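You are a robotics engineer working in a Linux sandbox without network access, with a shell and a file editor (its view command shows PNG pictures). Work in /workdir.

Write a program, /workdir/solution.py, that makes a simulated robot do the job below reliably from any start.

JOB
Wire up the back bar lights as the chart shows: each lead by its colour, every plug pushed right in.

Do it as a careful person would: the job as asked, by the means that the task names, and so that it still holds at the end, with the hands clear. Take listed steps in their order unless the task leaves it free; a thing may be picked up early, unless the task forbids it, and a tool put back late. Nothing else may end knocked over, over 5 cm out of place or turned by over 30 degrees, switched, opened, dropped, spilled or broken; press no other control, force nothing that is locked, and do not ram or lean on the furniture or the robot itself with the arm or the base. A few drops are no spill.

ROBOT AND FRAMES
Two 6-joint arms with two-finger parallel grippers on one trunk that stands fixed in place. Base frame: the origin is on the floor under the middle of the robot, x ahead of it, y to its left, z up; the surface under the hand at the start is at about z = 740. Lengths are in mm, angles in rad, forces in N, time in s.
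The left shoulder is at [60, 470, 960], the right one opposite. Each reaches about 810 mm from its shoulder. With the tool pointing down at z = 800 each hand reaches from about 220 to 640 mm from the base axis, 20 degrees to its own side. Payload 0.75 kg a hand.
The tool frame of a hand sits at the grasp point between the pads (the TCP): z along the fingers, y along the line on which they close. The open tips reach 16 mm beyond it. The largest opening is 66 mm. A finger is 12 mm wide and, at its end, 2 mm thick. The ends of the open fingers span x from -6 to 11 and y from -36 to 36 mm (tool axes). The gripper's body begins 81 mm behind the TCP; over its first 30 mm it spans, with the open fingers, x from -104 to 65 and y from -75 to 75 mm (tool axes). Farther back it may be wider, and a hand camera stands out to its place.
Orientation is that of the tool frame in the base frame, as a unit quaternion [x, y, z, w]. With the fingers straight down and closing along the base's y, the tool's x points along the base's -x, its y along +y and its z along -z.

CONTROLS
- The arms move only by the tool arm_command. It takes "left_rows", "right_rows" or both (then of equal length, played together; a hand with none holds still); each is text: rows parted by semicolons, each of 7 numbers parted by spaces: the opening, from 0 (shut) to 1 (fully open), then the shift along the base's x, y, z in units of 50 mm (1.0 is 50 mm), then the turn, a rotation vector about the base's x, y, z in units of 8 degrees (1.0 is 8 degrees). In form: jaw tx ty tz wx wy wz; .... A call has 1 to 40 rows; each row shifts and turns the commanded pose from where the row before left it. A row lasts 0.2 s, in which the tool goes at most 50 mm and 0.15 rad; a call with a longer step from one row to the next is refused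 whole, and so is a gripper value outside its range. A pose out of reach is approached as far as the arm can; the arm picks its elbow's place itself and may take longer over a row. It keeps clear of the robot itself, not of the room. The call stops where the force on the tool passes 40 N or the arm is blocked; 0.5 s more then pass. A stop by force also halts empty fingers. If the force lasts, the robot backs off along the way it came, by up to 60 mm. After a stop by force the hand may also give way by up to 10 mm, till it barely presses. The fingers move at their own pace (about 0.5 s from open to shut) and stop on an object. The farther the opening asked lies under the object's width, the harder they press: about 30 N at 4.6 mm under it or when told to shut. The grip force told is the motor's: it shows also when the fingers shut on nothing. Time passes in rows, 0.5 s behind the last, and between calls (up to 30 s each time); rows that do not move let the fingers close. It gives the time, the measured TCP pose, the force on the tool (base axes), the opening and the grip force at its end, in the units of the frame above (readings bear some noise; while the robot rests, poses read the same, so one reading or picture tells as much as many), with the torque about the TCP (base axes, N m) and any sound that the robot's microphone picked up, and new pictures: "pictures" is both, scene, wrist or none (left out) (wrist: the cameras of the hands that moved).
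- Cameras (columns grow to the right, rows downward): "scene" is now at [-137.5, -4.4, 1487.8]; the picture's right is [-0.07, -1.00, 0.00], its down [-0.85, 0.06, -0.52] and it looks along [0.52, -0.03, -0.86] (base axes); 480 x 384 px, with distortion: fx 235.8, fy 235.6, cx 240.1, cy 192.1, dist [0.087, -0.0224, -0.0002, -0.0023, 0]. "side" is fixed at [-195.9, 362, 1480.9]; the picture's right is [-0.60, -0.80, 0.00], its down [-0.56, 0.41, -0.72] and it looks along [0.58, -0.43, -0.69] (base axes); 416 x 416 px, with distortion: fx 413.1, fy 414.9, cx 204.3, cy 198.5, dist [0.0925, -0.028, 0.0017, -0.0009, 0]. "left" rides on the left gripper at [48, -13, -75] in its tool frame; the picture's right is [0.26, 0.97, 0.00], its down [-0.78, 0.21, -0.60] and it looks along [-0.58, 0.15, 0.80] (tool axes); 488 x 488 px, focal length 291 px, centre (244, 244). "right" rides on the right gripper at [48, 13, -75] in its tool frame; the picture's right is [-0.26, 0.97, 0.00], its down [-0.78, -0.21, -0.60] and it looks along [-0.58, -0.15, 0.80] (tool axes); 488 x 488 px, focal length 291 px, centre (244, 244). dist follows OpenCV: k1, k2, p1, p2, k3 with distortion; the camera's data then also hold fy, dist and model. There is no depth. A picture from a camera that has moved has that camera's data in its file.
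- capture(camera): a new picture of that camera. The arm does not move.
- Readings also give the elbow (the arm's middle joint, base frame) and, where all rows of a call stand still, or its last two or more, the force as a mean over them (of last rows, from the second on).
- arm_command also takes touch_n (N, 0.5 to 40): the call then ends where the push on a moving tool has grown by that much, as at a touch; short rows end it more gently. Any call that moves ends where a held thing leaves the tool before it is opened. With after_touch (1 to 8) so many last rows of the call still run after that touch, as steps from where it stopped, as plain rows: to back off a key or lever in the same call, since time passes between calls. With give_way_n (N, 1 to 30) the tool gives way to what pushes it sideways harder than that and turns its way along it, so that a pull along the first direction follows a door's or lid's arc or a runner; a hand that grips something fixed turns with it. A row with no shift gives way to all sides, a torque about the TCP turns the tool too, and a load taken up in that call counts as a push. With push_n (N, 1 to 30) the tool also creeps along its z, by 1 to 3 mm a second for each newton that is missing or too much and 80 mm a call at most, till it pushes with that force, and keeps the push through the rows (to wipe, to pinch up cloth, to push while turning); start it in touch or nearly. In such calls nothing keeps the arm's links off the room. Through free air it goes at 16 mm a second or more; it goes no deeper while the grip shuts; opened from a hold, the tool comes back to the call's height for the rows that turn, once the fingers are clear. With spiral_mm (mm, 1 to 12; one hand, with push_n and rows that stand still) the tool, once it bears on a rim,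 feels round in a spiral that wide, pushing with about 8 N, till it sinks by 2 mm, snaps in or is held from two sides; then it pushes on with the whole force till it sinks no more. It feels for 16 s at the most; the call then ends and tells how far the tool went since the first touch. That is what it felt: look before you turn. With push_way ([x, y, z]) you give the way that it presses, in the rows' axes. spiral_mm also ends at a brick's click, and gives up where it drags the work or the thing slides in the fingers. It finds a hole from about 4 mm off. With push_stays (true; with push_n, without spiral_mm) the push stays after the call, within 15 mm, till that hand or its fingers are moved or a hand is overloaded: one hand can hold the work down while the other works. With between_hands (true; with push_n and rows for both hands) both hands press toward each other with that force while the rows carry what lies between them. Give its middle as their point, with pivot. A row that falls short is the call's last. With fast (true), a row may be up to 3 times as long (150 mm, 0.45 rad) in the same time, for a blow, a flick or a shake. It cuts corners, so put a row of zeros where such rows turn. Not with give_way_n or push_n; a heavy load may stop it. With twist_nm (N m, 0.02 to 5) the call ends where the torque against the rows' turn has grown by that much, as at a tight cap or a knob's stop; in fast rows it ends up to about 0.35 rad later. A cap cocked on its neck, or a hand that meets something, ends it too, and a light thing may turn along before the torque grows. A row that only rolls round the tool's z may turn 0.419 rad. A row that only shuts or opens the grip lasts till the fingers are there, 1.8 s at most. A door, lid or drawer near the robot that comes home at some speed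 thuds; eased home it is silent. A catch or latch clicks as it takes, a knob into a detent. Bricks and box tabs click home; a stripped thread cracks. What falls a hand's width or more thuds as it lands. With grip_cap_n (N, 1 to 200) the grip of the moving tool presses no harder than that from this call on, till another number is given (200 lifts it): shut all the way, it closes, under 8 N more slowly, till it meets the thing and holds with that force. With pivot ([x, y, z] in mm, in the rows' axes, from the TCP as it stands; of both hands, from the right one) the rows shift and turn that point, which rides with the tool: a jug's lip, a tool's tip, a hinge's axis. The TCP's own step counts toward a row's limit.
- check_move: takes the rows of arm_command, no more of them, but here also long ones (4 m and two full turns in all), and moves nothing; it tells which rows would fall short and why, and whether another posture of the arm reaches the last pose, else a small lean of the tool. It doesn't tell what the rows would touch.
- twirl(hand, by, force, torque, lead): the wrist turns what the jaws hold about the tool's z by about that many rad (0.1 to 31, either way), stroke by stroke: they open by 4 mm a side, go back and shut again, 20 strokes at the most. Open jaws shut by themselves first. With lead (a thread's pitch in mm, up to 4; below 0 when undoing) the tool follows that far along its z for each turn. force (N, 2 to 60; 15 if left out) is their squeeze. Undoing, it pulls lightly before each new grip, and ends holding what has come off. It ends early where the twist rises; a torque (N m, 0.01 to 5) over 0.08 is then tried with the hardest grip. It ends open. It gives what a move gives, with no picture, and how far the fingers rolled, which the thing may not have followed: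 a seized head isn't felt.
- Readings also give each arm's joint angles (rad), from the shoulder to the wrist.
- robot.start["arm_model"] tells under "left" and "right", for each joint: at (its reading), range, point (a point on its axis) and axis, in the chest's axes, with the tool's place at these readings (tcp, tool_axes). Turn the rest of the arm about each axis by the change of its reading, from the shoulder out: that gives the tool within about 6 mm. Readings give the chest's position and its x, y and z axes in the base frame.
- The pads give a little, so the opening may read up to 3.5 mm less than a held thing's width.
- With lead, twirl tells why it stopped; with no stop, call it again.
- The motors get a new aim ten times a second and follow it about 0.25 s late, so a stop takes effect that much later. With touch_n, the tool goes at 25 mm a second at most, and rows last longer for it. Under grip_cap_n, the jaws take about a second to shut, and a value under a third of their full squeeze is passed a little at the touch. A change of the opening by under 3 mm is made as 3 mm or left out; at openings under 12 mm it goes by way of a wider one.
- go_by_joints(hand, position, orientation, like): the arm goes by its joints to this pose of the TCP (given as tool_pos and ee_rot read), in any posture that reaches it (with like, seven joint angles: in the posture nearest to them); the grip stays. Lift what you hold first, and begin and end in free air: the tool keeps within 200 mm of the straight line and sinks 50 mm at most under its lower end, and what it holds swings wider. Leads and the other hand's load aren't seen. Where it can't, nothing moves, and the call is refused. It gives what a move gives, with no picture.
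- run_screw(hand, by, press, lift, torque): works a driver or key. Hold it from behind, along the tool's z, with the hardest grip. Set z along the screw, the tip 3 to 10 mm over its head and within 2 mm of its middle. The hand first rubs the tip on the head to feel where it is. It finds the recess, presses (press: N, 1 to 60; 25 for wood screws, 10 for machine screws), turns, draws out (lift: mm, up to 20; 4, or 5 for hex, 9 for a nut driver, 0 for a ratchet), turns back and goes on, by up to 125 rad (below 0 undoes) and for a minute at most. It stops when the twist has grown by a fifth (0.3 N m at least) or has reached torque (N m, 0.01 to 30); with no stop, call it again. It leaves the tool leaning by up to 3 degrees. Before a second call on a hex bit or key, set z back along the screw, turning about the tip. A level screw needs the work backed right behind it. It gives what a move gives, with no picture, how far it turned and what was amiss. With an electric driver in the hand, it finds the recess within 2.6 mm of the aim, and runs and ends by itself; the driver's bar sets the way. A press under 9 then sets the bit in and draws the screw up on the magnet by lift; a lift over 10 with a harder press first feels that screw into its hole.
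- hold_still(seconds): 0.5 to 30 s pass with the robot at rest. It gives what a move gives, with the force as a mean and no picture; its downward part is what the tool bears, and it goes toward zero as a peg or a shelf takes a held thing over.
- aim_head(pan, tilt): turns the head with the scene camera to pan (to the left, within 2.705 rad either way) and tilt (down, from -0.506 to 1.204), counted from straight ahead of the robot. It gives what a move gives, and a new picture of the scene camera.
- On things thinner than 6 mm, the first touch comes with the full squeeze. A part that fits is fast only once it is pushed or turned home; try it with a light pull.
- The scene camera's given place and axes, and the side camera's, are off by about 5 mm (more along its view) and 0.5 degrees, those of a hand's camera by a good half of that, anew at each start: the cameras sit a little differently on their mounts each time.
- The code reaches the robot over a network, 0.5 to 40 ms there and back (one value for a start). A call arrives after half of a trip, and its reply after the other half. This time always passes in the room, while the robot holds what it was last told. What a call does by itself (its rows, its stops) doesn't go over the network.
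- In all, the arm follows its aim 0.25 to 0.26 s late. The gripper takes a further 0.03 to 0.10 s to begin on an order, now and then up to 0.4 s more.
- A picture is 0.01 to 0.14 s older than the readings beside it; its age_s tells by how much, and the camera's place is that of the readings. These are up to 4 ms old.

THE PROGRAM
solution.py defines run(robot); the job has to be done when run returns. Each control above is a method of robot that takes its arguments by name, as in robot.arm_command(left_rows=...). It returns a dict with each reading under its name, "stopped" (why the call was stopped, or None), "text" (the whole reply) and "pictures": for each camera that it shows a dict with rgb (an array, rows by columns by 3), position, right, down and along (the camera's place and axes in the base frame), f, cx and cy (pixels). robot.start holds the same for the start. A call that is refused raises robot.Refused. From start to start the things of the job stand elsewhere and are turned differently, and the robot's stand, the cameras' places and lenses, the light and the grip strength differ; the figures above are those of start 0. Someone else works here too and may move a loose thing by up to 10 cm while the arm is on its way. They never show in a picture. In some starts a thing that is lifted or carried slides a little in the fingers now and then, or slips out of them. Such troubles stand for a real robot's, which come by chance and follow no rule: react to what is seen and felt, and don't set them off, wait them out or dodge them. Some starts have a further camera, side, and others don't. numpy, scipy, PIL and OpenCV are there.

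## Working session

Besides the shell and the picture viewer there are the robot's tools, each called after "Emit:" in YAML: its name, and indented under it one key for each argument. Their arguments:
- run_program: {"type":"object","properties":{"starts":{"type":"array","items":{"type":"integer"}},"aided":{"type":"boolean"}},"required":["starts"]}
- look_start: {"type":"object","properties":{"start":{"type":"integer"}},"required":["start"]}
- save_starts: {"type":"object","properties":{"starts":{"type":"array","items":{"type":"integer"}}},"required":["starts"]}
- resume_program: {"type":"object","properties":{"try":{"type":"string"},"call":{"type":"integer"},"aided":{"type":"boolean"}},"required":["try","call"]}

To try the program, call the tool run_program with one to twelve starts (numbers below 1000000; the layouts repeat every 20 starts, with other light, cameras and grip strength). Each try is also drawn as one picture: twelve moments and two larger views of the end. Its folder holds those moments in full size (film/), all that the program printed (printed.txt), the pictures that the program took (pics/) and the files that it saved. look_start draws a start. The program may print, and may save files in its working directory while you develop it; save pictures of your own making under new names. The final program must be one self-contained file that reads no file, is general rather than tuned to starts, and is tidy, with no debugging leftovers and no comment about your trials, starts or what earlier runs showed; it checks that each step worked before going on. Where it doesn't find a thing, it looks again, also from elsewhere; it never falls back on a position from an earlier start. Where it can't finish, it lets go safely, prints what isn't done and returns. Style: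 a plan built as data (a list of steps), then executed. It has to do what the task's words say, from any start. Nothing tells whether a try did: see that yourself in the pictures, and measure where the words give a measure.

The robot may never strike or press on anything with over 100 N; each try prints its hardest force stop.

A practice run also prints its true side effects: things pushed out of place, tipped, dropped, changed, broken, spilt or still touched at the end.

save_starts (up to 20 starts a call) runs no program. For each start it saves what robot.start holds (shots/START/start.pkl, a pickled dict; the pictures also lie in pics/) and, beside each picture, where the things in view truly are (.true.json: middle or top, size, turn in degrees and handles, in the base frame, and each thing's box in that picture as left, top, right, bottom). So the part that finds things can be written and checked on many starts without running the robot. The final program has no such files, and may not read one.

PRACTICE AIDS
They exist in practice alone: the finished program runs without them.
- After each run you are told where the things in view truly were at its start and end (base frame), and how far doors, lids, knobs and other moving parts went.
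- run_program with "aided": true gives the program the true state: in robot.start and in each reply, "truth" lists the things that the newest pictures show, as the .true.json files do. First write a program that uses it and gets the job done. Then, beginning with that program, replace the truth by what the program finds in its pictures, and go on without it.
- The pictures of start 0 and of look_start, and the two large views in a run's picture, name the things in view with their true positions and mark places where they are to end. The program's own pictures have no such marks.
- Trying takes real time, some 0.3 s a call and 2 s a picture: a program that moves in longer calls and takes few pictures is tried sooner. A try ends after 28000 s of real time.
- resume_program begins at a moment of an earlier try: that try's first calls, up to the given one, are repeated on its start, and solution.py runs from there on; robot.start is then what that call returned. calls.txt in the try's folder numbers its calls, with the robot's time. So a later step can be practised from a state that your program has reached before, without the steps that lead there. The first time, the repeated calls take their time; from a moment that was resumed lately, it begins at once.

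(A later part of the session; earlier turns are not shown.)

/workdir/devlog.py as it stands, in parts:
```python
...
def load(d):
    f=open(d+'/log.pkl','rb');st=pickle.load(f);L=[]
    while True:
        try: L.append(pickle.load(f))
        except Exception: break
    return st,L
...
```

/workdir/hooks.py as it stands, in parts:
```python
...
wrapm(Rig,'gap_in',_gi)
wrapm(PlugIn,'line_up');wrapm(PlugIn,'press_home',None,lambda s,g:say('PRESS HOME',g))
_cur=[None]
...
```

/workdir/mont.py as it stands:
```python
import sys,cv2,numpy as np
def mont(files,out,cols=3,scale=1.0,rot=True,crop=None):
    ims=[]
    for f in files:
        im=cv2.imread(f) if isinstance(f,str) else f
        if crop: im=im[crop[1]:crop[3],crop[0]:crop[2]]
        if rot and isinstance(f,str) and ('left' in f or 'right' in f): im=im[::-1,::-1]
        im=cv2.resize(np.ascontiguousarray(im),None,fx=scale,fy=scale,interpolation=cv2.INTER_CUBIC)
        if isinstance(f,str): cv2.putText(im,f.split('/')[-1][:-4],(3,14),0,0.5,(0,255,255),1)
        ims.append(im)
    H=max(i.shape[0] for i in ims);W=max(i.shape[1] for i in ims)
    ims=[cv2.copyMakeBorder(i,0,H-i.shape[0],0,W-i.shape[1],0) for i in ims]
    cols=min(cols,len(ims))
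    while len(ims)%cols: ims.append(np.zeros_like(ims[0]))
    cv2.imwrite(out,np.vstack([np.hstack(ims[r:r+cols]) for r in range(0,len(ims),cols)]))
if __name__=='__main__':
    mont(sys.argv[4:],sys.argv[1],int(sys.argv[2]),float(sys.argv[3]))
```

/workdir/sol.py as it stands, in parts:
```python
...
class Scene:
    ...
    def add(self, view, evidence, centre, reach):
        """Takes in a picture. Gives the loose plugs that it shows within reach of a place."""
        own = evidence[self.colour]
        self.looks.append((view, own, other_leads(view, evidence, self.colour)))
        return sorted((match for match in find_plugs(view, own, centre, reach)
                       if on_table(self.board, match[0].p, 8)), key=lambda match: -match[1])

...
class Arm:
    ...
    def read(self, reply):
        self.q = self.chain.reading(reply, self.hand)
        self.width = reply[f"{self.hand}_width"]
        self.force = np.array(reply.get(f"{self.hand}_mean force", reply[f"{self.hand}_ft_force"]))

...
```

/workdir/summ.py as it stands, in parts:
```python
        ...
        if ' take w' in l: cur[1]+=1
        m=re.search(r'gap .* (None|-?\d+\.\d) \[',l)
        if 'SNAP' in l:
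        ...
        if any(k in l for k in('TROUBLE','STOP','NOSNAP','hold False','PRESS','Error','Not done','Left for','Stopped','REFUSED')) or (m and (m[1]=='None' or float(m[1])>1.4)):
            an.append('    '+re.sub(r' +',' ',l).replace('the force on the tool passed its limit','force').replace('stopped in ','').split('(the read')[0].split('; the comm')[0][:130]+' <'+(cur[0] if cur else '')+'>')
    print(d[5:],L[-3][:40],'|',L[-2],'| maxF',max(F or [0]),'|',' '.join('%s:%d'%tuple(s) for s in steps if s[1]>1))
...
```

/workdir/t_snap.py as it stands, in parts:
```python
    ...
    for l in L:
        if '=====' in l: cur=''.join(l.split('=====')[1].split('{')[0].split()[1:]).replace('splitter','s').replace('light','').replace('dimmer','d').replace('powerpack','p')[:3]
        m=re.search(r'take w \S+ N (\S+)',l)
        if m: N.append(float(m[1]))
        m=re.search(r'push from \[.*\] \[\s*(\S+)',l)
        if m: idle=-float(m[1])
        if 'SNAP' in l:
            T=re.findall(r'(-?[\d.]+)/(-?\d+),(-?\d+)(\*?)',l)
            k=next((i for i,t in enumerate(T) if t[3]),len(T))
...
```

View /workdir/v/a.png

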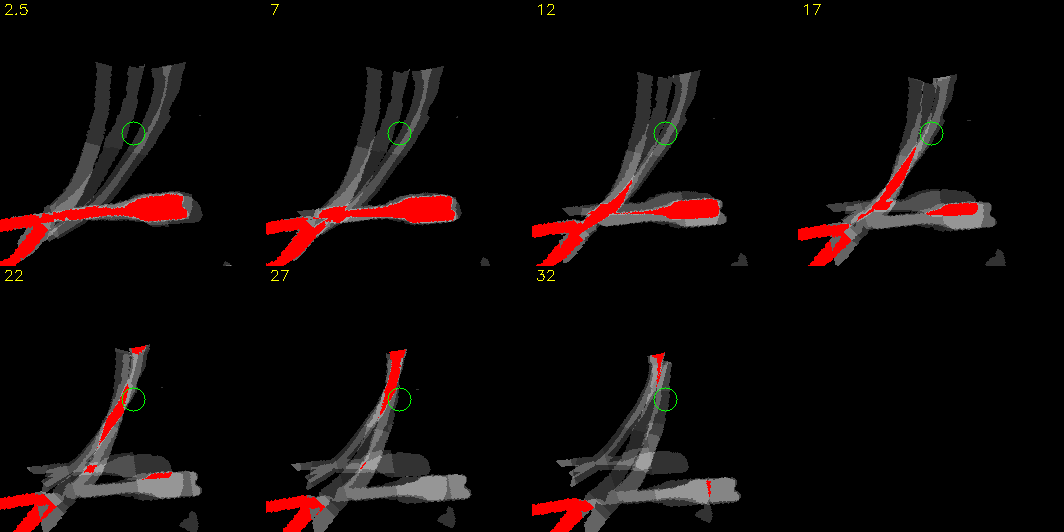

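```bash
cd /workdir && python3 - <<'E'
import re,glob,numpy as np
G=[]
for f in glob.glob('/workdir/runs/01[123]_*/out.txt'):
    L=open(f).read().split('\n')
    for i,l in enumerate(L):
        m=re.search(r'gap (.*) (None|-?\d+\.\d) \[(.*)\] (\S+) \[(.*)\] (\d+)',l)
        if m:
            leave=any('SNAP' in x for x in L[i-1:i]) 
            col='?'
            G.append((leave,m[2],*map(float,m[3].split()),float(m[4]),*map(int,m[5].split()),int(m[6]),f[14:25],l[:4],m[1]))
for leave in (True,False):
    A=np.array([g[2:10] for g in G if g[0]==leave and g[1]!='None']);print(leave,len(A));print(np.round(np.percentile(A,[0,1,5,50,95,99,100],axis=0),2))
for g in G:
    if g[1]=='None' or g[5]<0.16 or g[7]<40 or g[8]>-15 or g[2]>1.6 or g[9]<1 or -3.3<g[2]<-1.5: print(*g)
E
```

```text
True 552
[[-1.100e+01 -1.700e+00 -8.000e-01  7.000e-02  1.900e+01 -2.100e+01
  -6.100e+01  2.000e+00]
 [-7.950e+00 -1.400e+00 -6.000e-01  1.200e-01  2.902e+01  2.353e+01
  -5.400e+01  2.000e+00]
 [-7.200e+00 -1.200e+00 -4.000e-01  1.500e-01  3.355e+01  5.000e+01
  -5.000e+01  2.000e+00]
 [-4.100e+00 -0.000e+00  0.000e+00  2.700e-01  4.900e+01  7.800e+01
  -4.000e+01  4.000e+00]
 [ 6.000e-01  1.200e+00  5.000e-01  4.800e-01  5.900e+01  9.200e+01
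  -3.155e+01  7.000e+00]
 [ 1.050e+00  1.400e+00  7.500e-01  5.500e-01  6.349e+01  9.500e+01
  -2.500e+01  9.000e+00]
 [ 2.800e+00  1.500e+00  1.100e+00  5.800e-01  7.100e+01  9.600e+01
   3.000e+00  1.000e+01]]
False 1050
[[-1.100e+01 -1.700e+00 -1.300e+00  6.000e-02  2.100e+01 -6.200e+01
  -6.400e+01  1.000e+00]
 [-7.900e+00 -1.500e+00 -9.000e-01  9.000e-02  3.800e+01 -4.020e+00
  -6.051e+01  2.000e+00]
 [-7.000e+00 -1.300e+00 -6.000e-01  1.400e-01  4.100e+01  4.790e+01
  -5.700e+01  2.000e+00]
 [-4.200e+00  0.000e+00  1.000e-01  2.900e-01  5.900e+01  8.100e+01
  -4.800e+01  5.000e+00]
 [ 3.000e-01  1.300e+00  7.000e-01  5.000e-01  6.700e+01  9.200e+01
  -3.900e+01  9.000e+00]
 [ 8.000e-01  1.500e+00  9.000e-01  5.700e-01  6.951e+01  9.400e+01
  -3.298e+01  1.000e+01]
 [ 1.500e+00  1.700e+00  1.300e+00  6.000e-01  7.200e+01  9.600e+01
   1.000e+00  1.100e+01]]
False 5.8 -5.8 1.3 -0.6 0.15 65 52 -52 6 013_start15 443  splitter C
True 2.0 -2.0 -0.7 0.6 0.44 42 80 -38 2 013_start15 601  splitter IN
False 6.0 -6.0 1.7 -0.7 0.14 66 68 -55 5 013_start15 967  splitter C
True 6.5 -6.5 -1.4 -0.3 0.15 54 54 -38 2 013_start15 981  splitter C
True 6.0 -6.0 1.3 0.2 0.12 42 22 -26 5 013_start15 1000 splitter C
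False 6.0 -6.0 1.0 0.0 0.1 52 -18 -30 5 013_start15 1002 splitter C
False 5.0 -5.0 1.0 -0.8 0.09 54 -28 -31 5 013_start15 1003 splitter C
True 6.3 -6.3 1.2 0.2 0.1 42 36 -30 4 013_start15 1033 splitter C
False 6.0 -6.0 1.2 0.0 0.1 56 4 -35 5 013_start15 1035 splitter C
False 5.3 -5.3 1.0 -0.7 0.09 54 -36 -31 5 013_start15 1036 splitter C
True 6.4 -6.4 1.3 0.3 0.15 48 58 -34 5 013_start15 1304 splitter C
False 6.5 -6.5 1.5 0.0 0.1 61 20 -43 5 013_start15 1306 splitter C
False 5.8 -5.8 1.0 -0.5 0.09 56 -30 -32 5 013_start15 1307 splitter C
False 6.8 -6.8 1.3 -0.5 0.13 66 36 -50 5 013_start15 1341 splitter C
False 9.5 -9.5 1.5 0.0 0.13 70 55 -54 5 013_start15 1374 splitter C
False None 0.5 1.2 -0.7 0.06 40 17 -16 5 013_start15 1375 splitter C
False 11.0 -11.0 0.8 -0.4 0.15 42 90 -45 1 013_start15 1381 splitter C
True -2.8 2.8 0.6 0.0 0.07 19 32 3 3 013_start16  94  shelf light
False 2.9 -2.9 0.1 0.2 0.51 65 89 -54 10 013_start16 688  splitter IN
False 3.2 -3.2 0.3 0.7 0.47 58 86 -49 5 013_start16 701  splitter IN
False 2.5 -2.5 0.8 -0.3 0.43 62 84 -52 10 013_start16 702  splitter IN
False 3.0 -3.0 -0.5 0.7 0.47 58 84 -49 5 013_start16 715  splitter IN
False 2.8 -2.8 0.3 0.6 0.51 65 87 -54 9 013_start16 716  splitter IN
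True 2.9 -2.9 -0.3 0.4 0.48 50 87 -39 2 013_start16 728  splitter IN
False 2.6 -2.6 -0.3 0.4 0.48 59 86 -47 5 013_start16 729  splitter IN
False 2.3 -2.3 0.3 0.1 0.52 63 86 -52 9 013_start16 730  splitter IN
False 5.3 -5.3 1.5 0.0 0.09 60 14 -39 2 013_start16 849  shelf light
False 6.2 -6.2 1.3 0.9 0.14 63 64 -52 6 013_start16 850  shelf light
False 2.6 -2.6 -0.3 0.4 0.48 58 81 -48 3 013_start16 854  splitter IN
False 2.5 -2.5 0.3 0.6 0.5 62 88 -52 9 013_start16 855  splitter IN
False 5.2 -5.2 1.3 0.0 0.09 56 9 -35 2 013_start16 860  shelf light
False 5.6 -5.6 1.5 0.5 0.14 62 70 -51 5 013_start16 861  shelf light
False 6.5 -6.5 -1.0 -0.7 0.15 67 70 -56 6 013_start16 955  shelf light
False 4.7 -4.7 1.5 0.0 0.15 63 64 -47 4 013_start16 971  shelf light
False 2.8 -2.8 -0.3 0.6 0.48 55 79 -47 4 013_start16 1304 splitter IN
False 2.3 -2.3 0.3 0.3 0.5 60 89 -51 9 013_start16 1305 splitter IN
False 2.5 -2.5 -0.3 0.3 0.47 58 81 -47 3 013_start16 1312 splitter IN
False 2.5 -2.5 0.3 0.6 0.49 61 87 -52 9 013_start16 1313 splitter IN
False None -3.8 0.8 -0.2 0.08 -58 -100 -55 3 013_start16 1318 shelf light
False None -3.3 -0.0 -0.2 0.09 -60 -100 -55 6 013_start16 1319 shelf light
False 2.6 -2.6 -0.3 0.4 0.47 57 81 -46 4 013_start16 2087 splitter IN
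False 2.5 -2.5 0.3 0.5 0.5 59 89 -50 9 013_start16 2088 splitter IN
True 2.8 -2.8 -0.0 0.3 0.51 51 91 -38 2 013_start16 2100 splitter IN
False 2.5 -2.5 -0.2 0.5 0.48 57 92 -47 3 013_start16 2101 splitter IN
False 2.4 -2.4 0.7 0.4 0.49 63 87 -53 8 013_start16 2102 splitter IN
True 2.7 -2.7 -0.5 0.3 0.47 48 83 -37 2 013_start16 2114 splitter IN
False 2.5 -2.5 -0.5 0.5 0.48 58 81 -46 4 013_start16 2115 splitter IN
False 2.3 -2.3 0.3 0.6 0.5 64 85 -54 8 013_start16 2116 splitter IN
False 2.3 -2.3 -0.5 0.4 0.47 57 82 -47 3 013_start16 2123 splitter IN
True 3.9 -3.9 1.0 -0.3 0.13 46 9 -26 4 013_start14 203  splitter C
False 4.5 -4.5 1.3 0.0 0.11 58 22 -39 7 013_start14 204  splitter C
True 4.3 -4.3 1.0 -0.2 0.13 46 21 -29 4 013_start14 220  splitter C
False 4.3 -4.3 1.0 -0.2 0.12 56 28 -38 6 013_start14 221  splitter C
True 5.1 -5.1 1.2 0.0 0.14 49 36 -35 4 013_start14 236  splitter C
False 5.2 -5.2 1.5 0.0 0.13 60 52 -46 6 013_start14 237  splitter C
False 5.9 -5.9 -1.4 -0.5 0.14 63 66 -54 7 013_start14 273  splitter C
True 5.3 -5.3 0.8 -0.2 0.13 47 26 -29 4 013_start14 286  splitter C
False 6.1 -6.1 1.2 0.2 0.14 61 44 -47 6 013_start14 287  splitter C
False 6.2 -6.2 -1.3 -0.3 0.12 63 33 -49 7 013_start14 305  splitter C
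True 6.2 -6.2 1.0 -0.2 0.15 51 60 -36 4 013_start14 319  splitter C
True 5.4 -5.4 -1.0 0.2 0.14 48 40 -30 5 013_start14 343  splitter C
False 4.9 -4.9 -1.4 -0.5 0.14 60 33 -51 8 013_start14 468  splitter B
False 5.0 -5.0 -1.4 -0.9 0.15 61 59 -54 8 013_start14 501  splitter B
False 5.7 -5.7 -1.5 -0.5 0.13 63 53 -51 6 013_start14 838  splitter C
True 5.9 -5.9 1.2 -0.2 0.15 51 70 -39 3 013_start14 868  splitter C
True 4.7 -4.7 0.8 -0.4 0.14 49 52 -30 3 013_start14 883  splitter C
True 5.9 -5.9 1.2 -0.2 0.14 51 49 -37 3 013_start14 899  splitter C
False 5.7 -5.7 1.5 0.0 0.14 63 63 -47 4 013_start14 900  splitter C
False 6.5 -6.5 -1.4 -0.3 0.13 65 57 -54 6 013_start14 918  splitter C
True 5.9 -5.9 1.2 -0.3 0.14 52 66 -37 3 013_start14 931  splitter C
False 6.1 -6.1 -0.8 -0.4 0.1 56 -9 -36 6 013_start14 951  splitter C
True 6.4 -6.4 1.2 -0.3 0.15 52 61 -34 3 013_start14 966  splitter C
True 5.3 -5.3 -1.2 0.0 0.12 48 34 -25 5 013_start14 984  splitter C
False 6.2 -6.2 -1.2 0.0 0.1 57 12 -37 3 013_start14 986  splitter C
False 5.3 -5.3 -1.0 -0.7 0.09 54 -32 -32 6 013_start14 987  splitter C
True 5.0 -5.0 -1.2 0.0 0.13 46 27 -29 3 013_start14 1038 splitter B
False 5.0 -5.0 -1.2 0.0 0.13 56 26 -39 5 013_start14 1040 splitter B
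False 4.7 -4.7 -0.8 -0.5 0.11 54 -16 -36 7 013_start14 1041 splitter B
True 4.7 -4.7 -1.2 0.0 0.15 46 36 -33 3 013_start14 1072 splitter B
False 4.8 -4.8 -1.3 0.3 0.14 57 41 -42 5 013_start14 1074 splitter B
False 4.4 -4.4 -1.2 -0.5 0.13 58 24 -46 7 013_start14 1075 splitter B
False 6.0 -6.0 -1.4 -0.7 0.15 63 61 -55 7 013_start14 1140 splitter B
True 5.0 -5.0 1.0 -0.1 0.13 49 25 -31 3 013_start14 1379 splitter C
False 5.2 -5.2 1.3 0.0 0.13 61 40 -42 5 013_start14 1380 splitter C
True 5.2 -5.2 0.5 -0.3 0.15 47 59 -30 3 013_start14 1410 splitter C
False 6.1 -6.1 -1.2 -0.3 0.12 62 28 -47 6 013_start14 1430 splitter C
True 5.8 -5.8 -1.3 0.3 0.12 47 29 -30 5 013_start14 1462 splitter C
False 5.5 -5.5 -1.2 0.0 0.11 56 17 -36 3 013_start14 1464 splitter C
False 5.0 -5.0 -1.0 -0.5 0.09 57 -10 -36 6 013_start14 1465 splitter C
False 6.1 -6.1 -1.4 -0.5 0.14 64 67 -54 6 013_start14 1498 splitter C
True 5.7 -5.7 1.2 -0.3 0.15 52 60 -37 3 013_start14 1513 splitter C
False 6.7 -6.7 -1.4 -0.5 0.11 62 13 -50 7 013_start14 1515 splitter B
False 6.4 -6.4 -1.4 -0.7 0.1 62 14 -51 7 013_start14 1550 splitter B
False 7.2 -7.2 -1.4 -0.5 0.11 63 18 -51 7 013_start14 1585 splitter B
True 5.8 -5.8 -1.5 -0.2 0.07 44 -21 -23 3 013_start14 1619 splitter B
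False 6.5 -6.5 -1.3 0.0 0.09 53 -31 -30 5 013_start14 1621 splitter B
False -0.2 0.2 -1.2 -0.5 0.08 41 11 -17 7 013_start14 1622 splitter B
False 1.2 -1.2 -0.8 0.2 0.09 42 13 -16 6 013_start14 1646 splitter B
True 1.6 -1.6 -0.2 1.1 0.48 51 91 -43 6 012_start2/ 218  splitter IN
True 5.4 -5.4 1.2 0.2 0.15 51 41 -35 4 013_start24 278  splitter C
False 5.0 -5.0 1.5 -0.2 0.15 63 51 -41 7 013_start24 279  splitter C
False 5.3 -5.3 -1.4 -0.7 0.15 63 62 -52 9 013_start24 299  splitter C
True 5.3 -5.3 -1.3 -0.2 0.19 50 26 -39 3 013_start24 417  splitter B
False 5.3 -5.3 -1.3 0.0 0.2 61 32 -48 7 013_start24 418  splitter B
False 3.1 -3.1 -0.0 -0.1 0.6 57 81 -50 5 013_start24 593  splitter IN
False 2.9 -2.9 -0.8 -0.3 0.47 57 70 -48 6 013_start24 608  splitter IN
False 2.9 -2.9 -0.3 -0.1 0.58 61 86 -53 10 013_start24 609  splitter IN
False 2.9 -2.9 -0.3 -0.1 0.57 57 86 -49 6 013_start24 623  splitter IN
False 3.0 -3.0 0.3 0.0 0.58 60 85 -54 10 013_start24 624  splitter IN
True 3.0 -3.0 -1.0 0.0 0.46 47 70 -45 3 013_start24 637  splitter IN
False 2.8 -2.8 -0.8 0.1 0.45 54 68 -47 6 013_start24 638  splitter IN
False 2.6 -2.6 -0.2 0.1 0.57 60 85 -53 8 013_start24 639  splitter IN
False 6.5 -6.5 -1.3 -0.7 0.13 66 45 -50 8 013_start24 816  splitter C
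False 7.2 -7.2 -1.3 -0.5 0.12 64 35 -51 8 013_start24 852  splitter C
False 7.8 -7.8 1.5 0.0 0.15 67 62 -48 5 013_start24 867  splitter C
False 9.0 -9.0 1.5 0.0 0.13 66 51 -51 3 013_start24 886  splitter C
True 4.0 -4.0 0.8 -0.2 0.1 28 56 -15 2 013_start24 896  splitter C
False 0.3 -0.3 1.0 0.0 0.07 38 40 -17 6 013_start24 897  splitter C
True 5.6 -5.6 -1.3 -0.4 0.16 48 14 -37 3 013_start24 947  splitter B
False 6.2 -6.2 -1.3 0.0 0.18 63 19 -49 5 013_start24 948  splitter B
False 6.5 -6.5 1.5 -0.7 0.16 66 37 -57 6 013_start24 1032 splitter B
True 6.9 -6.9 -1.3 0.0 0.2 53 36 -40 3 013_start24 1047 splitter B
False 2.0 -2.0 1.5 -0.2 0.06 43 22 -18 4 013_start24 1068 splitter C
False 6.2 -6.2 1.4 -1.0 0.12 61 -5 -47 6 013_start24 1076 splitter B
True 6.8 -6.8 -1.3 -0.2 0.19 53 35 -42 3 013_start24 1107 splitter B
False 6.5 -6.5 1.5 -0.7 0.14 64 20 -53 6 013_start24 1141 splitter B
False 6.8 -6.8 1.5 -0.7 0.13 64 13 -52 6 013_start24 1176 splitter B
True 7.3 -7.3 -1.3 -0.2 0.17 52 33 -42 3 013_start24 1191 splitter B
False 6.6 -6.6 1.4 -0.6 0.13 63 -3 -50 6 013_start24 1212 splitter B
False 3.8 -3.8 -0.7 0.0 0.06 21 -62 1 3 013_start24 1246 splitter C
True 2.4 -2.4 0.2 0.1 0.36 47 76 -45 2 013_start18 148  till light
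False 3.2 -3.2 1.0 0.0 0.23 53 75 -43 6 013_start18 229  splitter C
False 3.1 -3.1 -1.0 0.1 0.23 54 76 -45 3 013_start18 246  splitter C
False 2.6 -2.6 -1.0 -0.4 0.23 55 76 -47 10 013_start18 247  splitter C
True 2.7 -2.7 1.2 0.0 0.19 45 53 -34 4 013_start18 260  splitter C
False 3.1 -3.1 1.5 0.2 0.18 54 65 -44 6 013_start18 261  splitter C
False 3.1 -3.1 0.6 0.8 0.26 57 83 -48 11 013_start18 262  splitter C
True 2.9 -2.9 -1.0 0.2 0.26 44 70 -39 4 013_start18 277  splitter C
False 2.7 -2.7 -1.0 0.5 0.21 50 66 -40 3 013_start18 279  splitter C
False 1.8 -1.8 -1.0 -0.7 0.2 54 75 -46 9 013_start18 280  splitter C
False 3.1 -3.1 0.2 -0.1 0.34 59 80 -53 9 013_start18 330  splitter B
False 2.6 -2.6 0.3 -0.1 0.36 49 75 -47 2 013_start18 525  till light
False 2.8 -2.8 0.2 0.3 0.36 55 78 -52 3 013_start18 526  till light
False 1.8 -1.8 -0.5 0.5 0.26 50 82 -42 3 013_start18 528  shelf light
False 3.0 -3.0 -0.0 0.3 0.29 52 91 -44 3 013_start18 529  splitter C
False 2.3 -2.3 -0.3 0.0 0.31 54 90 -45 8 013_start18 530  splitter C
False 2.6 -2.6 0.5 0.1 0.34 50 77 -47 3 013_start18 539  till light
False 3.0 -3.0 0.2 0.3 0.37 53 76 -51 4 013_start18 540  till light
False 1.7 -1.7 -0.7 0.3 0.24 51 81 -42 4 013_start18 554  shelf light
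False 2.6 -2.6 0.0 0.3 0.3 53 94 -42 3 013_start18 555  splitter C
False 2.5 -2.5 -0.3 0.0 0.29 55 92 -47 8 013_start18 556  splitter C
False 2.6 -2.6 -0.2 0.1 0.28 52 91 -43 3 013_start18 565  splitter C
False 2.7 -2.7 -0.3 0.2 0.3 55 90 -47 8 013_start18 566  splitter C
True 3.0 -3.0 0.9 0.2 0.22 45 78 -37 3 013_start18 579  splitter C
False 3.0 -3.0 0.8 0.3 0.25 54 80 -42 4 013_start18 580  splitter C
False 2.8 -2.8 0.0 0.5 0.29 57 92 -48 8 013_start18 581  splitter C
True 2.8 -2.8 0.7 0.0 0.24 46 75 -38 3 013_start18 593  splitter C
False 2.6 -2.6 0.8 0.1 0.25 54 82 -42 5 013_start18 594  splitter C
False 2.5 -2.5 -0.0 0.2 0.29 56 91 -47 9 013_start18 595  splitter C
True 2.6 -2.6 0.8 0.1 0.23 45 77 -38 3 013_start18 608  splitter C
False 2.5 -2.5 1.0 0.1 0.25 55 83 -43 5 013_start18 609  splitter C
False 2.4 -2.4 0.0 0.2 0.28 52 91 -47 9 013_start18 610  splitter C
True 2.6 -2.6 0.2 0.0 0.26 45 88 -38 3 013_start18 622  splitter C
False 2.5 -2.5 0.5 0.3 0.27 55 94 -42 5 013_start18 623  splitter C
False 2.0 -2.0 -0.3 -0.2 0.28 55 91 -47 8 013_start18 624  splitter C
False 1.6 -1.6 -0.7 0.1 0.25 48 81 -43 2 013_start18 627  shelf light
False 2.6 -2.6 0.5 0.3 0.29 53 90 -44 3 013_start18 628  splitter C
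False 2.2 -2.2 -0.5 0.2 0.28 54 92 -46 8 013_start18 629  splitter C
True 2.1 -2.1 1.0 -0.4 0.29 44 74 -41 4 013_start32 265  splitter B
True 4.0 -4.0 -1.0 0.5 0.15 44 57 -31 3 013_start32 352  splitter A
False 3.1 -3.1 -1.5 -0.9 0.19 58 64 -52 8 013_start32 355  splitter A
True 2.6 -2.6 -0.3 -0.2 0.15 35 10 -21 4 013_start32 386  splitter A
False 3.1 -3.1 -1.5 -0.9 0.2 58 61 -52 7 013_start32 389  splitter A
True 3.8 -3.8 -1.5 0.3 0.14 45 59 -35 2 013_start32 418  splitter A
False 2.8 -2.8 -1.4 -1.3 0.19 59 67 -52 7 013_start32 421  splitter A
False 3.1 -3.1 1.3 0.3 0.29 52 59 -39 5 013_start32 544  splitter IN
False 3.0 -3.0 1.3 -0.3 0.31 58 74 -45 7 013_start32 545  splitter IN
True 1.7 -1.7 -1.0 0.5 0.37 41 77 -36 6 013_start32 595  dimmer OUT
False 2.3 -2.3 1.0 -0.2 0.3 53 81 -45 5 013_start32 682  splitter B
False 2.0 -2.0 -0.5 1.0 0.41 47 82 -43 4 013_start32 684  splitter IN
True 2.1 -2.1 -0.3 -0.2 0.16 38 26 -23 4 013_start32 749  splitter A
False 2.3 -2.3 1.0 -0.2 0.29 53 81 -45 6 013_start32 755  splitter B
False 2.8 -2.8 -1.4 -1.1 0.19 57 64 -51 6 013_start32 757  splitter A
False 2.9 -2.9 -1.5 -0.8 0.2 57 62 -51 6 013_start32 765  splitter A
False 3.1 -3.1 -1.3 -0.9 0.23 57 68 -52 6 013_start32 824  splitter A
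False 2.8 -2.8 -1.4 -0.9 0.24 55 68 -50 6 013_start32 856  splitter A
False 3.2 -3.2 -1.2 -0.9 0.25 57 71 -52 6 013_start32 886  splitter A
False 2.6 -2.6 1.0 0.1 0.3 53 78 -46 6 013_start32 923  splitter B
False 2.7 -2.7 0.3 0.5 0.36 54 84 -48 7 013_start32 924  splitter B
False 1.6 -1.6 -0.8 0.4 0.4 48 75 -40 4 013_start32 927  dimmer OUT
True 2.9 -2.9 -1.2 0.2 0.3 45 67 -31 2 013_start13 435  splitter IN
False 3.1 -3.1 -1.3 0.3 0.32 59 71 -45 5 013_start13 436  splitter IN
True 2.9 -2.9 -0.8 0.5 0.36 46 82 -35 2 013_start13 450  splitter IN
False 2.7 -2.7 -0.7 0.5 0.39 55 81 -43 6 013_start13 451  splitter IN
False 2.4 -2.4 0.1 0.7 0.43 59 92 -46 9 013_start13 452  splitter IN
True 1.6 -1.6 -0.7 0.4 0.4 46 87 -38 4 013_start13 551  dimmer OUT
False 2.6 -2.6 -0.5 0.7 0.4 51 80 -44 3 013_start13 635  splitter IN
False 2.0 -2.0 -0.0 0.5 0.41 58 87 -46 8 013_start13 636  splitter IN
False 1.6 -1.6 -0.7 0.4 0.39 54 86 -38 4 013_start13 637  dimmer OUT
False 6.3 -6.3 -1.3 -0.7 0.14 66 39 -52 7 013_start13 752  splitter C
False 6.2 -6.2 -1.3 -0.7 0.13 65 35 -51 7 013_start13 789  splitter C
False 2.8 -2.8 -0.7 0.9 0.39 52 80 -45 3 013_start13 810  splitter IN
False 2.2 -2.2 0.0 0.7 0.42 59 90 -46 8 013_start13 811  splitter IN
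False 1.6 -1.6 -0.7 0.6 0.37 53 85 -38 4 013_start13 812  dimmer OUT
False 5.8 -5.8 -1.2 -0.7 0.15 66 49 -52 6 013_start13 931  splitter C
False 6.7 -6.7 -1.5 -0.5 0.12 65 39 -54 6 013_start13 964  splitter C
False 2.6 -2.6 -0.8 0.8 0.4 52 83 -43 3 013_start13 984  splitter IN
False 2.0 -2.0 0.0 0.5 0.44 59 90 -45 8 013_start13 985  splitter IN
True 2.0 -2.0 0.7 0.5 0.48 46 85 -42 7 013_start17 295  splitter IN
True 2.9 -2.9 -0.2 0.4 0.53 58 88 -43 9 013_start17 317  dimmer OUT
False 2.7 -2.7 0.3 0.0 0.49 59 85 -49 7 013_start17 319  dimmer OUT
False 2.6 -2.6 0.6 -0.1 0.47 57 88 -48 8 013_start17 334  dimmer OUT
False 2.4 -2.4 0.6 -0.1 0.47 56 86 -47 8 013_start17 349  dimmer OUT
False 2.9 -2.9 -0.3 0.4 0.51 54 87 -40 9 013_start17 362  dimmer OUT
False 2.7 -2.7 0.5 0.2 0.49 56 89 -48 8 013_start17 363  dimmer OUT
True 2.3 -2.3 -0.8 0.1 0.46 44 77 -40 6 013_start17 377  dimmer OUT
False 2.1 -2.1 -0.8 0.1 0.46 48 76 -42 4 013_start17 465  dimmer OUT
```

```bash
cd /workdir && awk '$1>=296 && $1<=380 || /^ *[0-9]+ +(NO)?SNAP/ && $1>=296 && $1<=380' runs/013_start17/out.txt | grep "SNAP\|gap\|STOP" | sed 's/stopped in row 2//;s/the force on the tool passed its limit/force/;s/(the readings.*//;s/; the comm.*//' | cut -c1-200 | head -12;  awk '$1>=660 && $1<=702' runs/013_start16/out.txt | grep "SNAP\|gap\|STOP" | sed 's/stopped in row 2//;s/the force on the tool passed its limit/force/;s/(the readings.*//;s/; the comm.*//' | cut -c1-200 | head -12
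python3 - <<'E'
import cv2,numpy as np
from mont import mont
ims=[]
for f in ('013_start17/319_gap.jpg','013_start17/465_gap.jpg','013_start16/2123_gap.jpg','012_start0/'):
    if f.endswith('/'):
        import glob,re
        l=[x for x in open('runs/'+f+'out.txt') if 'gap dimmer OUT' in x][-1];print(l);f+='%03d_gap.jpg'%int(l.split()[0])
    im=cv2.imread('runs/'+f);g=np.argwhere((im[...,1]>200)&(im[...,0]<90)&(im[...,2]<90)).mean(0).astype(int)
    ims.append(cv2.resize(im[max(g[0]-110,0):g[0]+90,g[1]-80:g[1]+80],None,fx=2.2,fy=2.2,interpolation=cv2.INTER_CUBIC))
mont(ims,'v/a.png',4)
E
```

```text
315     NOSNAP True -2.9/8,7 -1.7/8,8 -1.4/7,7 0.0/9,8 1.4/11,9 2.4/7,4 3.3/8,3 4.1/16,9 4.5/19,10 6.8/22,10 7.1/2,2
317 gap dimmer OUT 2.9 [-2.9 -0.2  0.4] 0.53 [ 58  88 -43] 9
318 gap dimmer OUT 3.3 [-3.3 -0.3  0.6] 0.51 [ 54  88 -44] 9
319 gap dimmer OUT 2.7 [-2.7  0.3  0. ] 0.49 [ 59  85 -49] 7
330 STOP  (left hand): force at 40 N 
330     NOSNAP True 7.3/12,11 7.5/16,10 7.6/21,11 7.7/26,11 7.9/22,4 8.1/35,14 9.2/-0,0
332 gap dimmer OUT 3.6 [-3.6 -0.2  0.6] 0.50 [ 46  91 -42] 6
333 gap dimmer OUT 3.4 [-3.4 -0.2  0.7] 0.50 [ 53  90 -41] 9
334 gap dimmer OUT 2.6 [-2.6  0.6 -0.1] 0.47 [ 57  88 -48] 8
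345 STOP  (left hand): force at 40 N 
345     NOSNAP True 7.4/10,7 7.5/16,11 7.7/16,6 7.8/20,9 7.9/25,10 8.1/32,14 8.5/-0,0
347 gap dimmer OUT 3.4 [-3.4 -0.3  0.4] 0.48 [ 43  89 -42] 6
669 STOP  (left hand): force at 40 N 
669     NOSNAP True 6.4/12,7 6.6/18,9 6.6/18,6 6.8/26,11 7.0/26,7 7.0/33,10 7.2/-1,-1
671 gap splitter IN 3.8 [-3.8 -0.5  0.3] 0.41 [ 50  82 -40] 2
672 gap splitter IN 3.7 [-3.7 -0.5  0.5] 0.47 [ 61  80 -49] 5
673 gap splitter IN 3.4 [-3.4  0.2  0.4] 0.51 [ 64  85 -54] 10
684 STOP  (left hand): force at 40 N 
684     NOSNAP True 6.7/14,8 6.9/16,8 6.9/20,9 7.4/23,9 7.5/28,8 7.6/33,10 9.4/-0,-2
686 gap splitter IN 3.5 [-3.5 -0.5  0.3] 0.46 [ 49  81 -37] 2
687 gap splitter IN 3.4 [-3.4 -0.7  0.6] 0.45 [ 60  81 -49] 5
688 gap splitter IN 2.9 [-2.9  0.1  0.2] 0.51 [ 65  89 -54] 10
698 STOP  (left hand): force at 40 N 
698     NOSNAP True 7.2/14,9 7.3/14,6 7.4/20,8 7.7/24,9 7.8/30,10 8.9/0,0
373 gap dimmer OUT 0.8 [-0.8 -0.3  0.6] 0.49 [ 51  91 -41] 5
```

View /workdir/v/a.png

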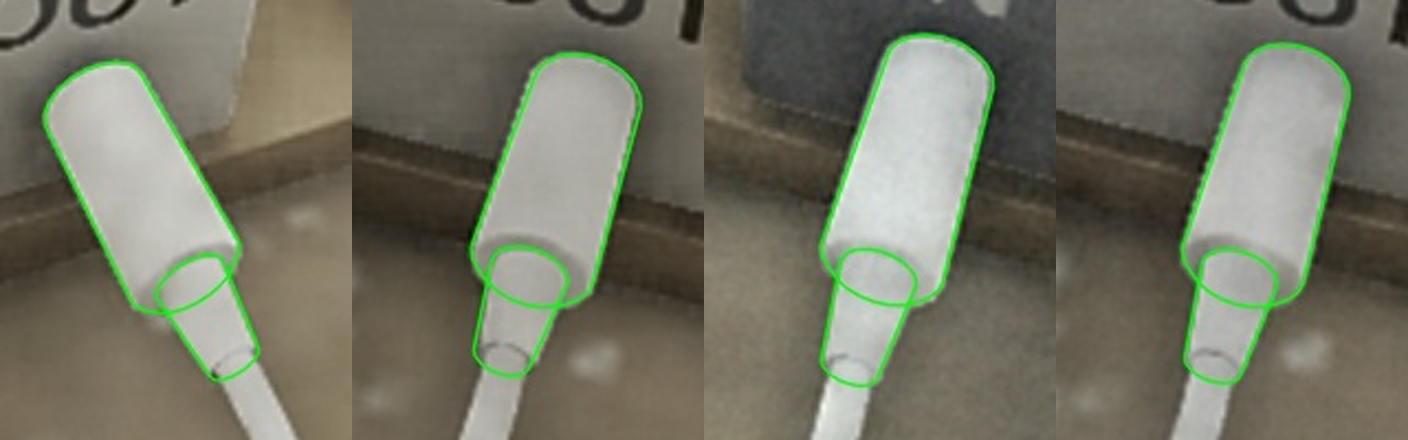

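```bash
cd /workdir && python3 - <<'E'
import re,glob,collections
from devlog import *
for d in sorted(glob.glob('runs/013_*')):
    L=open(d+'/out.txt').read().split('\n');R=collections.OrderedDict();ph=False;inpush=set()
    for i,l in enumerate(L):
        if '=====' in l: cur=''.join(l.split('=====')[1].split('{')[0].split()[1:]).replace('splitter','s').replace('light','').replace('dimmer','d').replace('powerpack','p')[:3]
        if 'PRESS HOME' in l: ph=True
        m=re.search(r'push from \[.*\] \[\s*(\S+)',l)
        if m: idle=-float(m[1]);a=int(l.split()[0])
        if 'SNAP' in l:
            T=re.findall(r'(-?[\d.]+)/(-?\d+),(-?\d+)(\*?)',l)
            k=next((j for j,t in enumerate(T) if t[3]),len(T))
            if k<len(T): inpush.add(a+k+1)
            g=re.search(r'gap .* (None|-?\d+\.\d) \[',L[i+1])
            if ph: R.setdefault(cur,[]).append(('%d'%max([int(t[1]) for t in T[:k]]+[0]) if k<len(T) else 'x')+('(%s)'%g[1] if k==len(T) and g and (g[1]=='None' or float(g[1])<2) else ''))
            ph=False
    st,C=load(d);C=[c for c in C if c[0]=='call']
    other=[(i+1,str(c[3].get('heard'))[:30]) for i,c in enumerate(C) if isinstance(c[3],dict) and c[3].get('heard') and i+1 not in inpush]
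    print(d[9:],' '.join(k+':'+''.join(v[:7])+('…' if len(v)>7 else '') for k,v in R.items()),other[:5])
E
```

```text
start13 she:24 men:20 til:17 sC:xxxxxxx… sB:17 sA:30 sIN:xx dOU:xxxx29 dIN:18 pOU:19 []
start14 she:14 men:22 til:19 sC:xxxxxxx… sB:xxxxxxx… sA:18 sIN:xxxxxxx… dOU:19 dIN:25 pOU:26 []
start15 she:xxxxxxx… men:20 til:27 sC:xxxxxxx… sB:16 sA:15 sIN:23 dOU:14 dIN:18 pOU:18 []
start16 men:22 til:26 sB:14 sA:21 sIN:xxxxxxx dOU:29 dIN:38 pOU:19 she:xxxxxxx… [(1037, 'thud, thud')]
start17 she:25 men:17 til:24 sC:28 sB:17 sA:16 dOU:xxx30 dIN:18 pOU:29 []
start18 men:22 sC:xxxxxxx… sB:x13 sA:23 sIN:18 dOU:20 dIN:21 pOU:21 til:12 []
start24 she:25 men:15 til:24 sC:xxxxxxx… sB:xxxxxxx… sA:26 sIN:xxx20 dIN:22 pOU:22 []
start32 she:27 men:21 til:28 sC:28 sB:x sA:xxxxxxx… sIN:xxxxx21 dOU:19 dIN:25 pOU:27 []
```

```bash
cd /workdir && python3 - <<'E'
import re,glob,collections,numpy as np
from devlog import *
np.set_printoptions(precision=0,suppress=True)
B=[];N=[]
for d in sorted(glob.glob('runs/013_*'))[:5]+['runs/013_start24']:
    L=open(d+'/out.txt').read().split('\n');st,C=load(d);C=[c for c in C if c[0]=='call']
    for i,l in enumerate(L):
        if 'push from' in l:
            a=int(l.split()[0]);h='left' if 'left_rows' in C[a][2] else 'right';s=np.zeros(6);p0=np.array(C[a-1][3][h+'_tool_pos']);k=a
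            while True:
                R=np.array([[float(x) for x in r.split()] for r in C[k][2][h+'_rows'].split(';')])
                if len(R)>2: break
                s+=R[:,1:].sum(0)*[50,50,50,8,8,8];r=C[k][3]
                lead=s[:3]-(np.array(r[h+'_tool_pos'])-p0)
                if r['stopped']:
                    if 'blocked' in r['stopped']: B.append((np.linalg.norm(lead),np.linalg.norm(s[3:]),np.linalg.norm(R[0,1:4])*50))
                    break
                N.append((np.linalg.norm(lead),np.linalg.norm(s[3:]),np.linalg.norm(R[0,1:4])*50));k+=1
print(len(B),np.percentile(B,[0,10,50,90,100],axis=0).T);print(len(N),np.percentile(N,[50,90,99,100],axis=0).T)
print(np.array(sorted(B))[::3].T)
E
cat exp009.py | head -50
```

```text
100 [[ 76.  85.  93. 119. 133.]
 [  6.   6.   7.   9.  10.]
 [  5.   9.  28.  39.  44.]]
2366 [[25. 64. 82. 93.]
 [ 2.  5.  6.  7.]
 [ 8. 14. 19. 26.]]
[[ 76.  82.  83.  85.  85.  85.  87.  87.  88.  89.  89.  90.  90.  90.
   91.  91.  92.  93.  94.  95.  96.  98.  99. 100. 101. 105. 107. 111.
  114. 117. 122. 123. 127. 133.]
 [  6.   6.   7.   6.   7.   6.   7.   6.   7.   7.   7.   7.   6.   7.
    6.   7.   7.   7.   8.   7.   8.   7.   7.   8.   8.   8.   8.   8.
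    8.   9.   9.   9.   9.  10.]
 [ 27.  13.  12.   7.  29.  28.  28.  28.  25.  12.  29.  24.   9.  20.
   10.  15.  13.  31.  28.  37.  31.  14.  30.  31.  33.  30.  35.  35.
   34.  42.  38.  41.  43.  41.]]
import sys; sys.path.insert(0,'/workdir')
from sol import *
from devlog import *
np.set_printoptions(precision=1,suppress=True,linewidth=190)
def run(robot):
    sys.stdout=open('out.txt','w',buffering=1)
    main(Proxy(robot))
def draw(view,pose,name):
    im=cv2.resize(np.uint8(view.rgb[:,:,::-1]),None,fx=2,fy=2,interpolation=cv2.INTER_CUBIC)
    for part in (BODY,TAIL,PIN): cv2.polylines(im,[cv2.convexHull(np.int32((view.project(pose.outer(part))*2+.5)*16))],True,(0,255,0),1,cv2.LINE_AA,4)
    cv2.imwrite(name+'.jpg',im[::-1,::-1])
def grasp(plug,pitch,roll=0,along=-3):
    R=tool_axes(yaw_of(plug),pitch,roll)
    low=finger_skins(20)[[0,1,2,3,40,41,42,43]]@R.T
    mid=plug.outer([along,0,0])
    # tool z where the axis crosses
    depth=16.1-(6.5-(4.9*np.sin(pitch)))/np.cos(pitch)
    return Pose(mid-R@[3.5,0,depth],R)
def main(robot):
    rig=Rig(robot);rig.calibrate();print('board',rig.board.p,rig.calibration.sightings)
    looks=rig.survey();P={}
    for c in COLOURS:
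        f=sorted([x for v,E in looks for x in find_plugs(v,E[c],[(170+rig.board.p[0]-10)/2,v.pose.p[1]],((rig.board.p[0]-180)/2,260))],key=lambda x:-x[1]);P[c]=[]
        for p,s in f:
            if all(np.linalg.norm(p.p-o.p)>22 for o,_ in P[c]): P[c].append((p,s))
        print(c,[(p.p[:2],round(np.degrees(yaw_of(p))),round(s,2)) for p,s in P[c]])
    for n,(c,h,sock) in enumerate([('red','right','menu light'),('blue','right','till light'),('black','left','power pack OUT'),('white','right','shelf light')]):
      try:
        arm=rig.arms[h];rig.park(*[a for a in rig.arms.values() if a is not arm])
        plug=max([p for p,s in P[c][:2]],key=lambda p:p.p[1]*arm.side);pitch=np.radians(20)
        arm.opening=22;G=grasp(plug,pitch);print(c,'slack',arm.slack(G),arm.room(G,22))
        if arm.slack(G)<10 or arm.room(G,22)<8: continue
        H=G.shifted([0,0,45]);rig.move({arm:arm.route(H.shifted([0,0,30]),TRAVEL_Z)+stroke(H,-EZ,30)},look=True)
        for k,z in enumerate((28,None)):
            v=rig.view(arm);f=find_plugs(v,rig.evidence(arm,v)[c],plug.p,(30,30));plug,s=max(f,key=lambda x:x[1]);G=grasp(plug,pitch)
            print('hover',plug.p,np.degrees(yaw_of(plug)).round(1),round(s,2),'off',plug.inner(arm.tool.p)-plug.inner(G.p),np.degrees(turn_vector(arm.tool.R@G.R.T)));draw(v,plug,f'h{n}_{k}')
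            if z: rig.move({arm:stroke(G.shifted([0,0,z]),-EZ,25)},look=True)
        rig.move({arm:stroke(G.shifted([0,0,-3]),-EZ,50)},look=True);v=rig.view(arm);draw(v,plug,f'h{n}_3')
        print('down',plug.inner(arm.tool.p)-plug.inner(G.p),robot.last[h+'_ft_force'])
        arm.opening=0;print(rig.send({arm:arm.rest(4)},look=True),'w',arm.width,robot.last[h+'_finger_force'],plug.inner(arm.tool.p)-plug.inner(G.p))
        held=arm.tool.inverse()*plug;held.p[1]=0;ax=held.R[:,0];held.R=turn(EY*np.arctan2(-ax[2],ax[0]))
        print('held',held.p,np.degrees(np.arctan2(ax[2],-ax[0])))
        v=rig.view(arm,held);draw(v,arm.tool*held,f'h{n}_4')
        rig.move({arm:[arm.tool.shifted([0,0,z]) for z in(5,15,35,60)]},look=True);v=rig.view(arm,held);draw(v,arm.tool*held,f'h{n}_5');robot.note('held',held=held,h=h,c=c)
        S=lambda gap:rig.board*Pose([-PLUG_TIP-gap,SOCKETS[sock][1],SOCKET_Z])*held.inverse()
        way=rig.board.R[:,0]
        rig.move({arm:arm.route(S(50),TRAVEL_Z-10)+stroke(S(22),way,28)},look=True)
        def state(tag):
            t=rig.board.inverse()*arm.tool*held;e=t.outer([PLUG_TIP,0,0])-[0,SOCKETS[sock][1],SOCKET_Z]
            print(len(robot.log),tag,'tip',e,'ang',np.degrees(turn_vector(t.R)),'F',robot.last[h+'_ft_force'],'w',arm.width,extra(robot.last));return e
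```

```bash
cd /workdir && cat t_force.py; cat t_k.py | head -40; sed -n 1,75p src/p3_calibration.py
```

```text
import sys; sys.path.insert(0,'/workdir')
from devlog import *
np.set_printoptions(precision=1,suppress=True,linewidth=190)
st,L=load(sys.argv[1]);L=[l for l in L if l[0]=='call']
for i in range(int(sys.argv[3]),int(sys.argv[4])+1):
    _,n,k,r=L[i-1];h=sys.argv[2]
    rows=k.get(h+'_rows')
    rows=np.array([[float(x) for x in t.split()] for t in rows.split(';')]) if rows else np.zeros((0,7))
    print(i,n,len(rows),rows[:,1:4].sum(0)*50,'pos',np.array(r[h+'_tool_pos']),'F',np.array(r[h+'_ft_force']),r.get(h+'_mean force'),'w',r[h+'_width'],r['stopped'] and r['stopped'][:200],r.get('heard'))
from sol import *
import pickle
np.set_printoptions(precision=3,suppress=True,linewidth=190)
for d in ('runs/006_start1','runs/006_start6'):
  st,L=pickle.load(open(d+'/log.pkl','rb'))
  for h in HANDS:
    c=Chain(st,h);print(c.shoulder,c.upper,c.bend,c.fore,c.hand);E=[]
    for _,_,r in L:
        q=np.array(r[h+'_joint angles'])[c.MOVING];T=c.forward(q)[0]
        E.append(np.r_[T.p-r[h+'_tool_pos'],1e3*turn_vector(T.R@Rotation.from_quat(r[h+'_ee_rot']).as_matrix().T),np.abs(c.solve(T)[0]-q).max()])
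    print(np.mean(E,0),np.std(E,0))
# ---------------------------------------------------------------- where things truly are

# The hand camera's place in the left tool frame; the right one is its mirror image.
MOUNT = Pose([48.4, -12.85, -74.7], Rotation.from_matrix(np.array(
    [[0.256, 0.9667, 0], [-0.7758, 0.2054, -0.5966], [-0.5767, 0.1527, 0.8025]]).T).as_matrix())

# A finger in the tool frame, y counted outward from its pad.
FINGER = np.array([(9, 0, 16.1), (-0.8, 0, 16.1), (9, 2.4, 16.1), (-0.8, 2.4, 16.1),
                   (-20.9, 5.5, -40), (16.4, 17.4, -20), (28, 4.5, -40), (28, 22, -40),
                   (28, 8, -60), (30, 32, -62), (-30, 8.5, -70), (-30, 30, -70)])
FINGER_EDGES = [(0, 1, 0.2, 0.8), (1, 4, 0.05, 0.9), (2, 5, 0.05, 0.8)]


def finger_points(points, side, width):
    return (points + [0, width / 2, 0]) * [1, side, 1]


def edge_offsets(image, pixels, normals, reach):
    """How far along its normal each pixel lies from the best step from dark to light."""
    steps = np.arange(-reach, reach + 0.1, 0.5)
    uv = (pixels[:, None] + normals[:, None] * steps[None, :, None]).astype(np.float32)
    profile = cv2.remap(image, uv, None, cv2.INTER_LINEAR)
    rise = profile[:, 2:] - profile[:, :-2]
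    behind = np.maximum(np.arange(rise.shape[1]) - 4, 0)
    rise = rise * (np.maximum.accumulate(profile, 1)[:, behind] < 75)
    best = np.clip(rise.argmax(1), 1, rise.shape[1] - 2)
    a, b, c = (rise[np.arange(len(best)), best + k] for k in (-1, 0, 1))
    offsets = steps[best + 1] + 0.25 * (a - c) / np.minimum(a - 2 * b + c, -1e-6)
    return offsets, (b > 8) & (np.abs(offsets) < reach) & (np.abs(pixels - 244).max(1) < 240)


class Calibration:
    """A Kalman filter for the board's place and, for each arm, the errors of its joint
    readings and of its camera's mount. Hand pictures of the board and fingers feed it."""

    BOARD = slice(0, 3)
    SPREADS = {
        "offset": [0.012, 0.012, 0.012, 0.04, 0.04, 0.04],
        "sag": [0, 0.0015, 0.0025, 0.006, 0.006, 0.006],
        "play": [0, 0, 0, 0.003, 0.003, 0.003],
        "drift": [0.0012, 0.0012, 0.0015, 0.003, 0.003, 0.003],
        "mount": [2.8, 2.8, 2.8, 0.005, 0.005, 0.005],
    }

    def __init__(self, chains, board):
        self.chains = chains
        spreads = [9.0, 9.0, 0.015]
        self.part = {}
        for hand in HANDS:
            for name, values in self.SPREADS.items():
                self.part[hand, name] = slice(len(spreads), len(spreads) + 6)
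                spreads += values
        self.scale = np.array(spreads)
        self.x, self.P = np.zeros(len(spreads)), np.eye(len(spreads))
        self.first_board = board
        self.last_q = {}
        self.sightings = {hand: 0 for hand in HANDS}

    def value(self, hand, name):
        part = self.part[hand, name]
        return self.x[part] * self.scale[part]

    @property
    def board(self):
        dx, dy, yaw = self.x[self.BOARD] * self.scale[self.BOARD]
        return Pose(self.first_board.p + [dx, dy, 0], turn(EZ * yaw) @ self.first_board.R)

    def mount(self, hand):
        mirror = np.array([1, SIDE[hand], 1])
        error = self.value(hand, "mount")
        axes = mirror[:, None] * MOUNT.R * [SIDE[hand], 1, 1]
        return Pose(MOUNT.p * mirror + error[:3], turn(error[3:]) @ axes)

    def gains(self, hand, q):
        """How much each kind of error moves each joint in this posture."""
```

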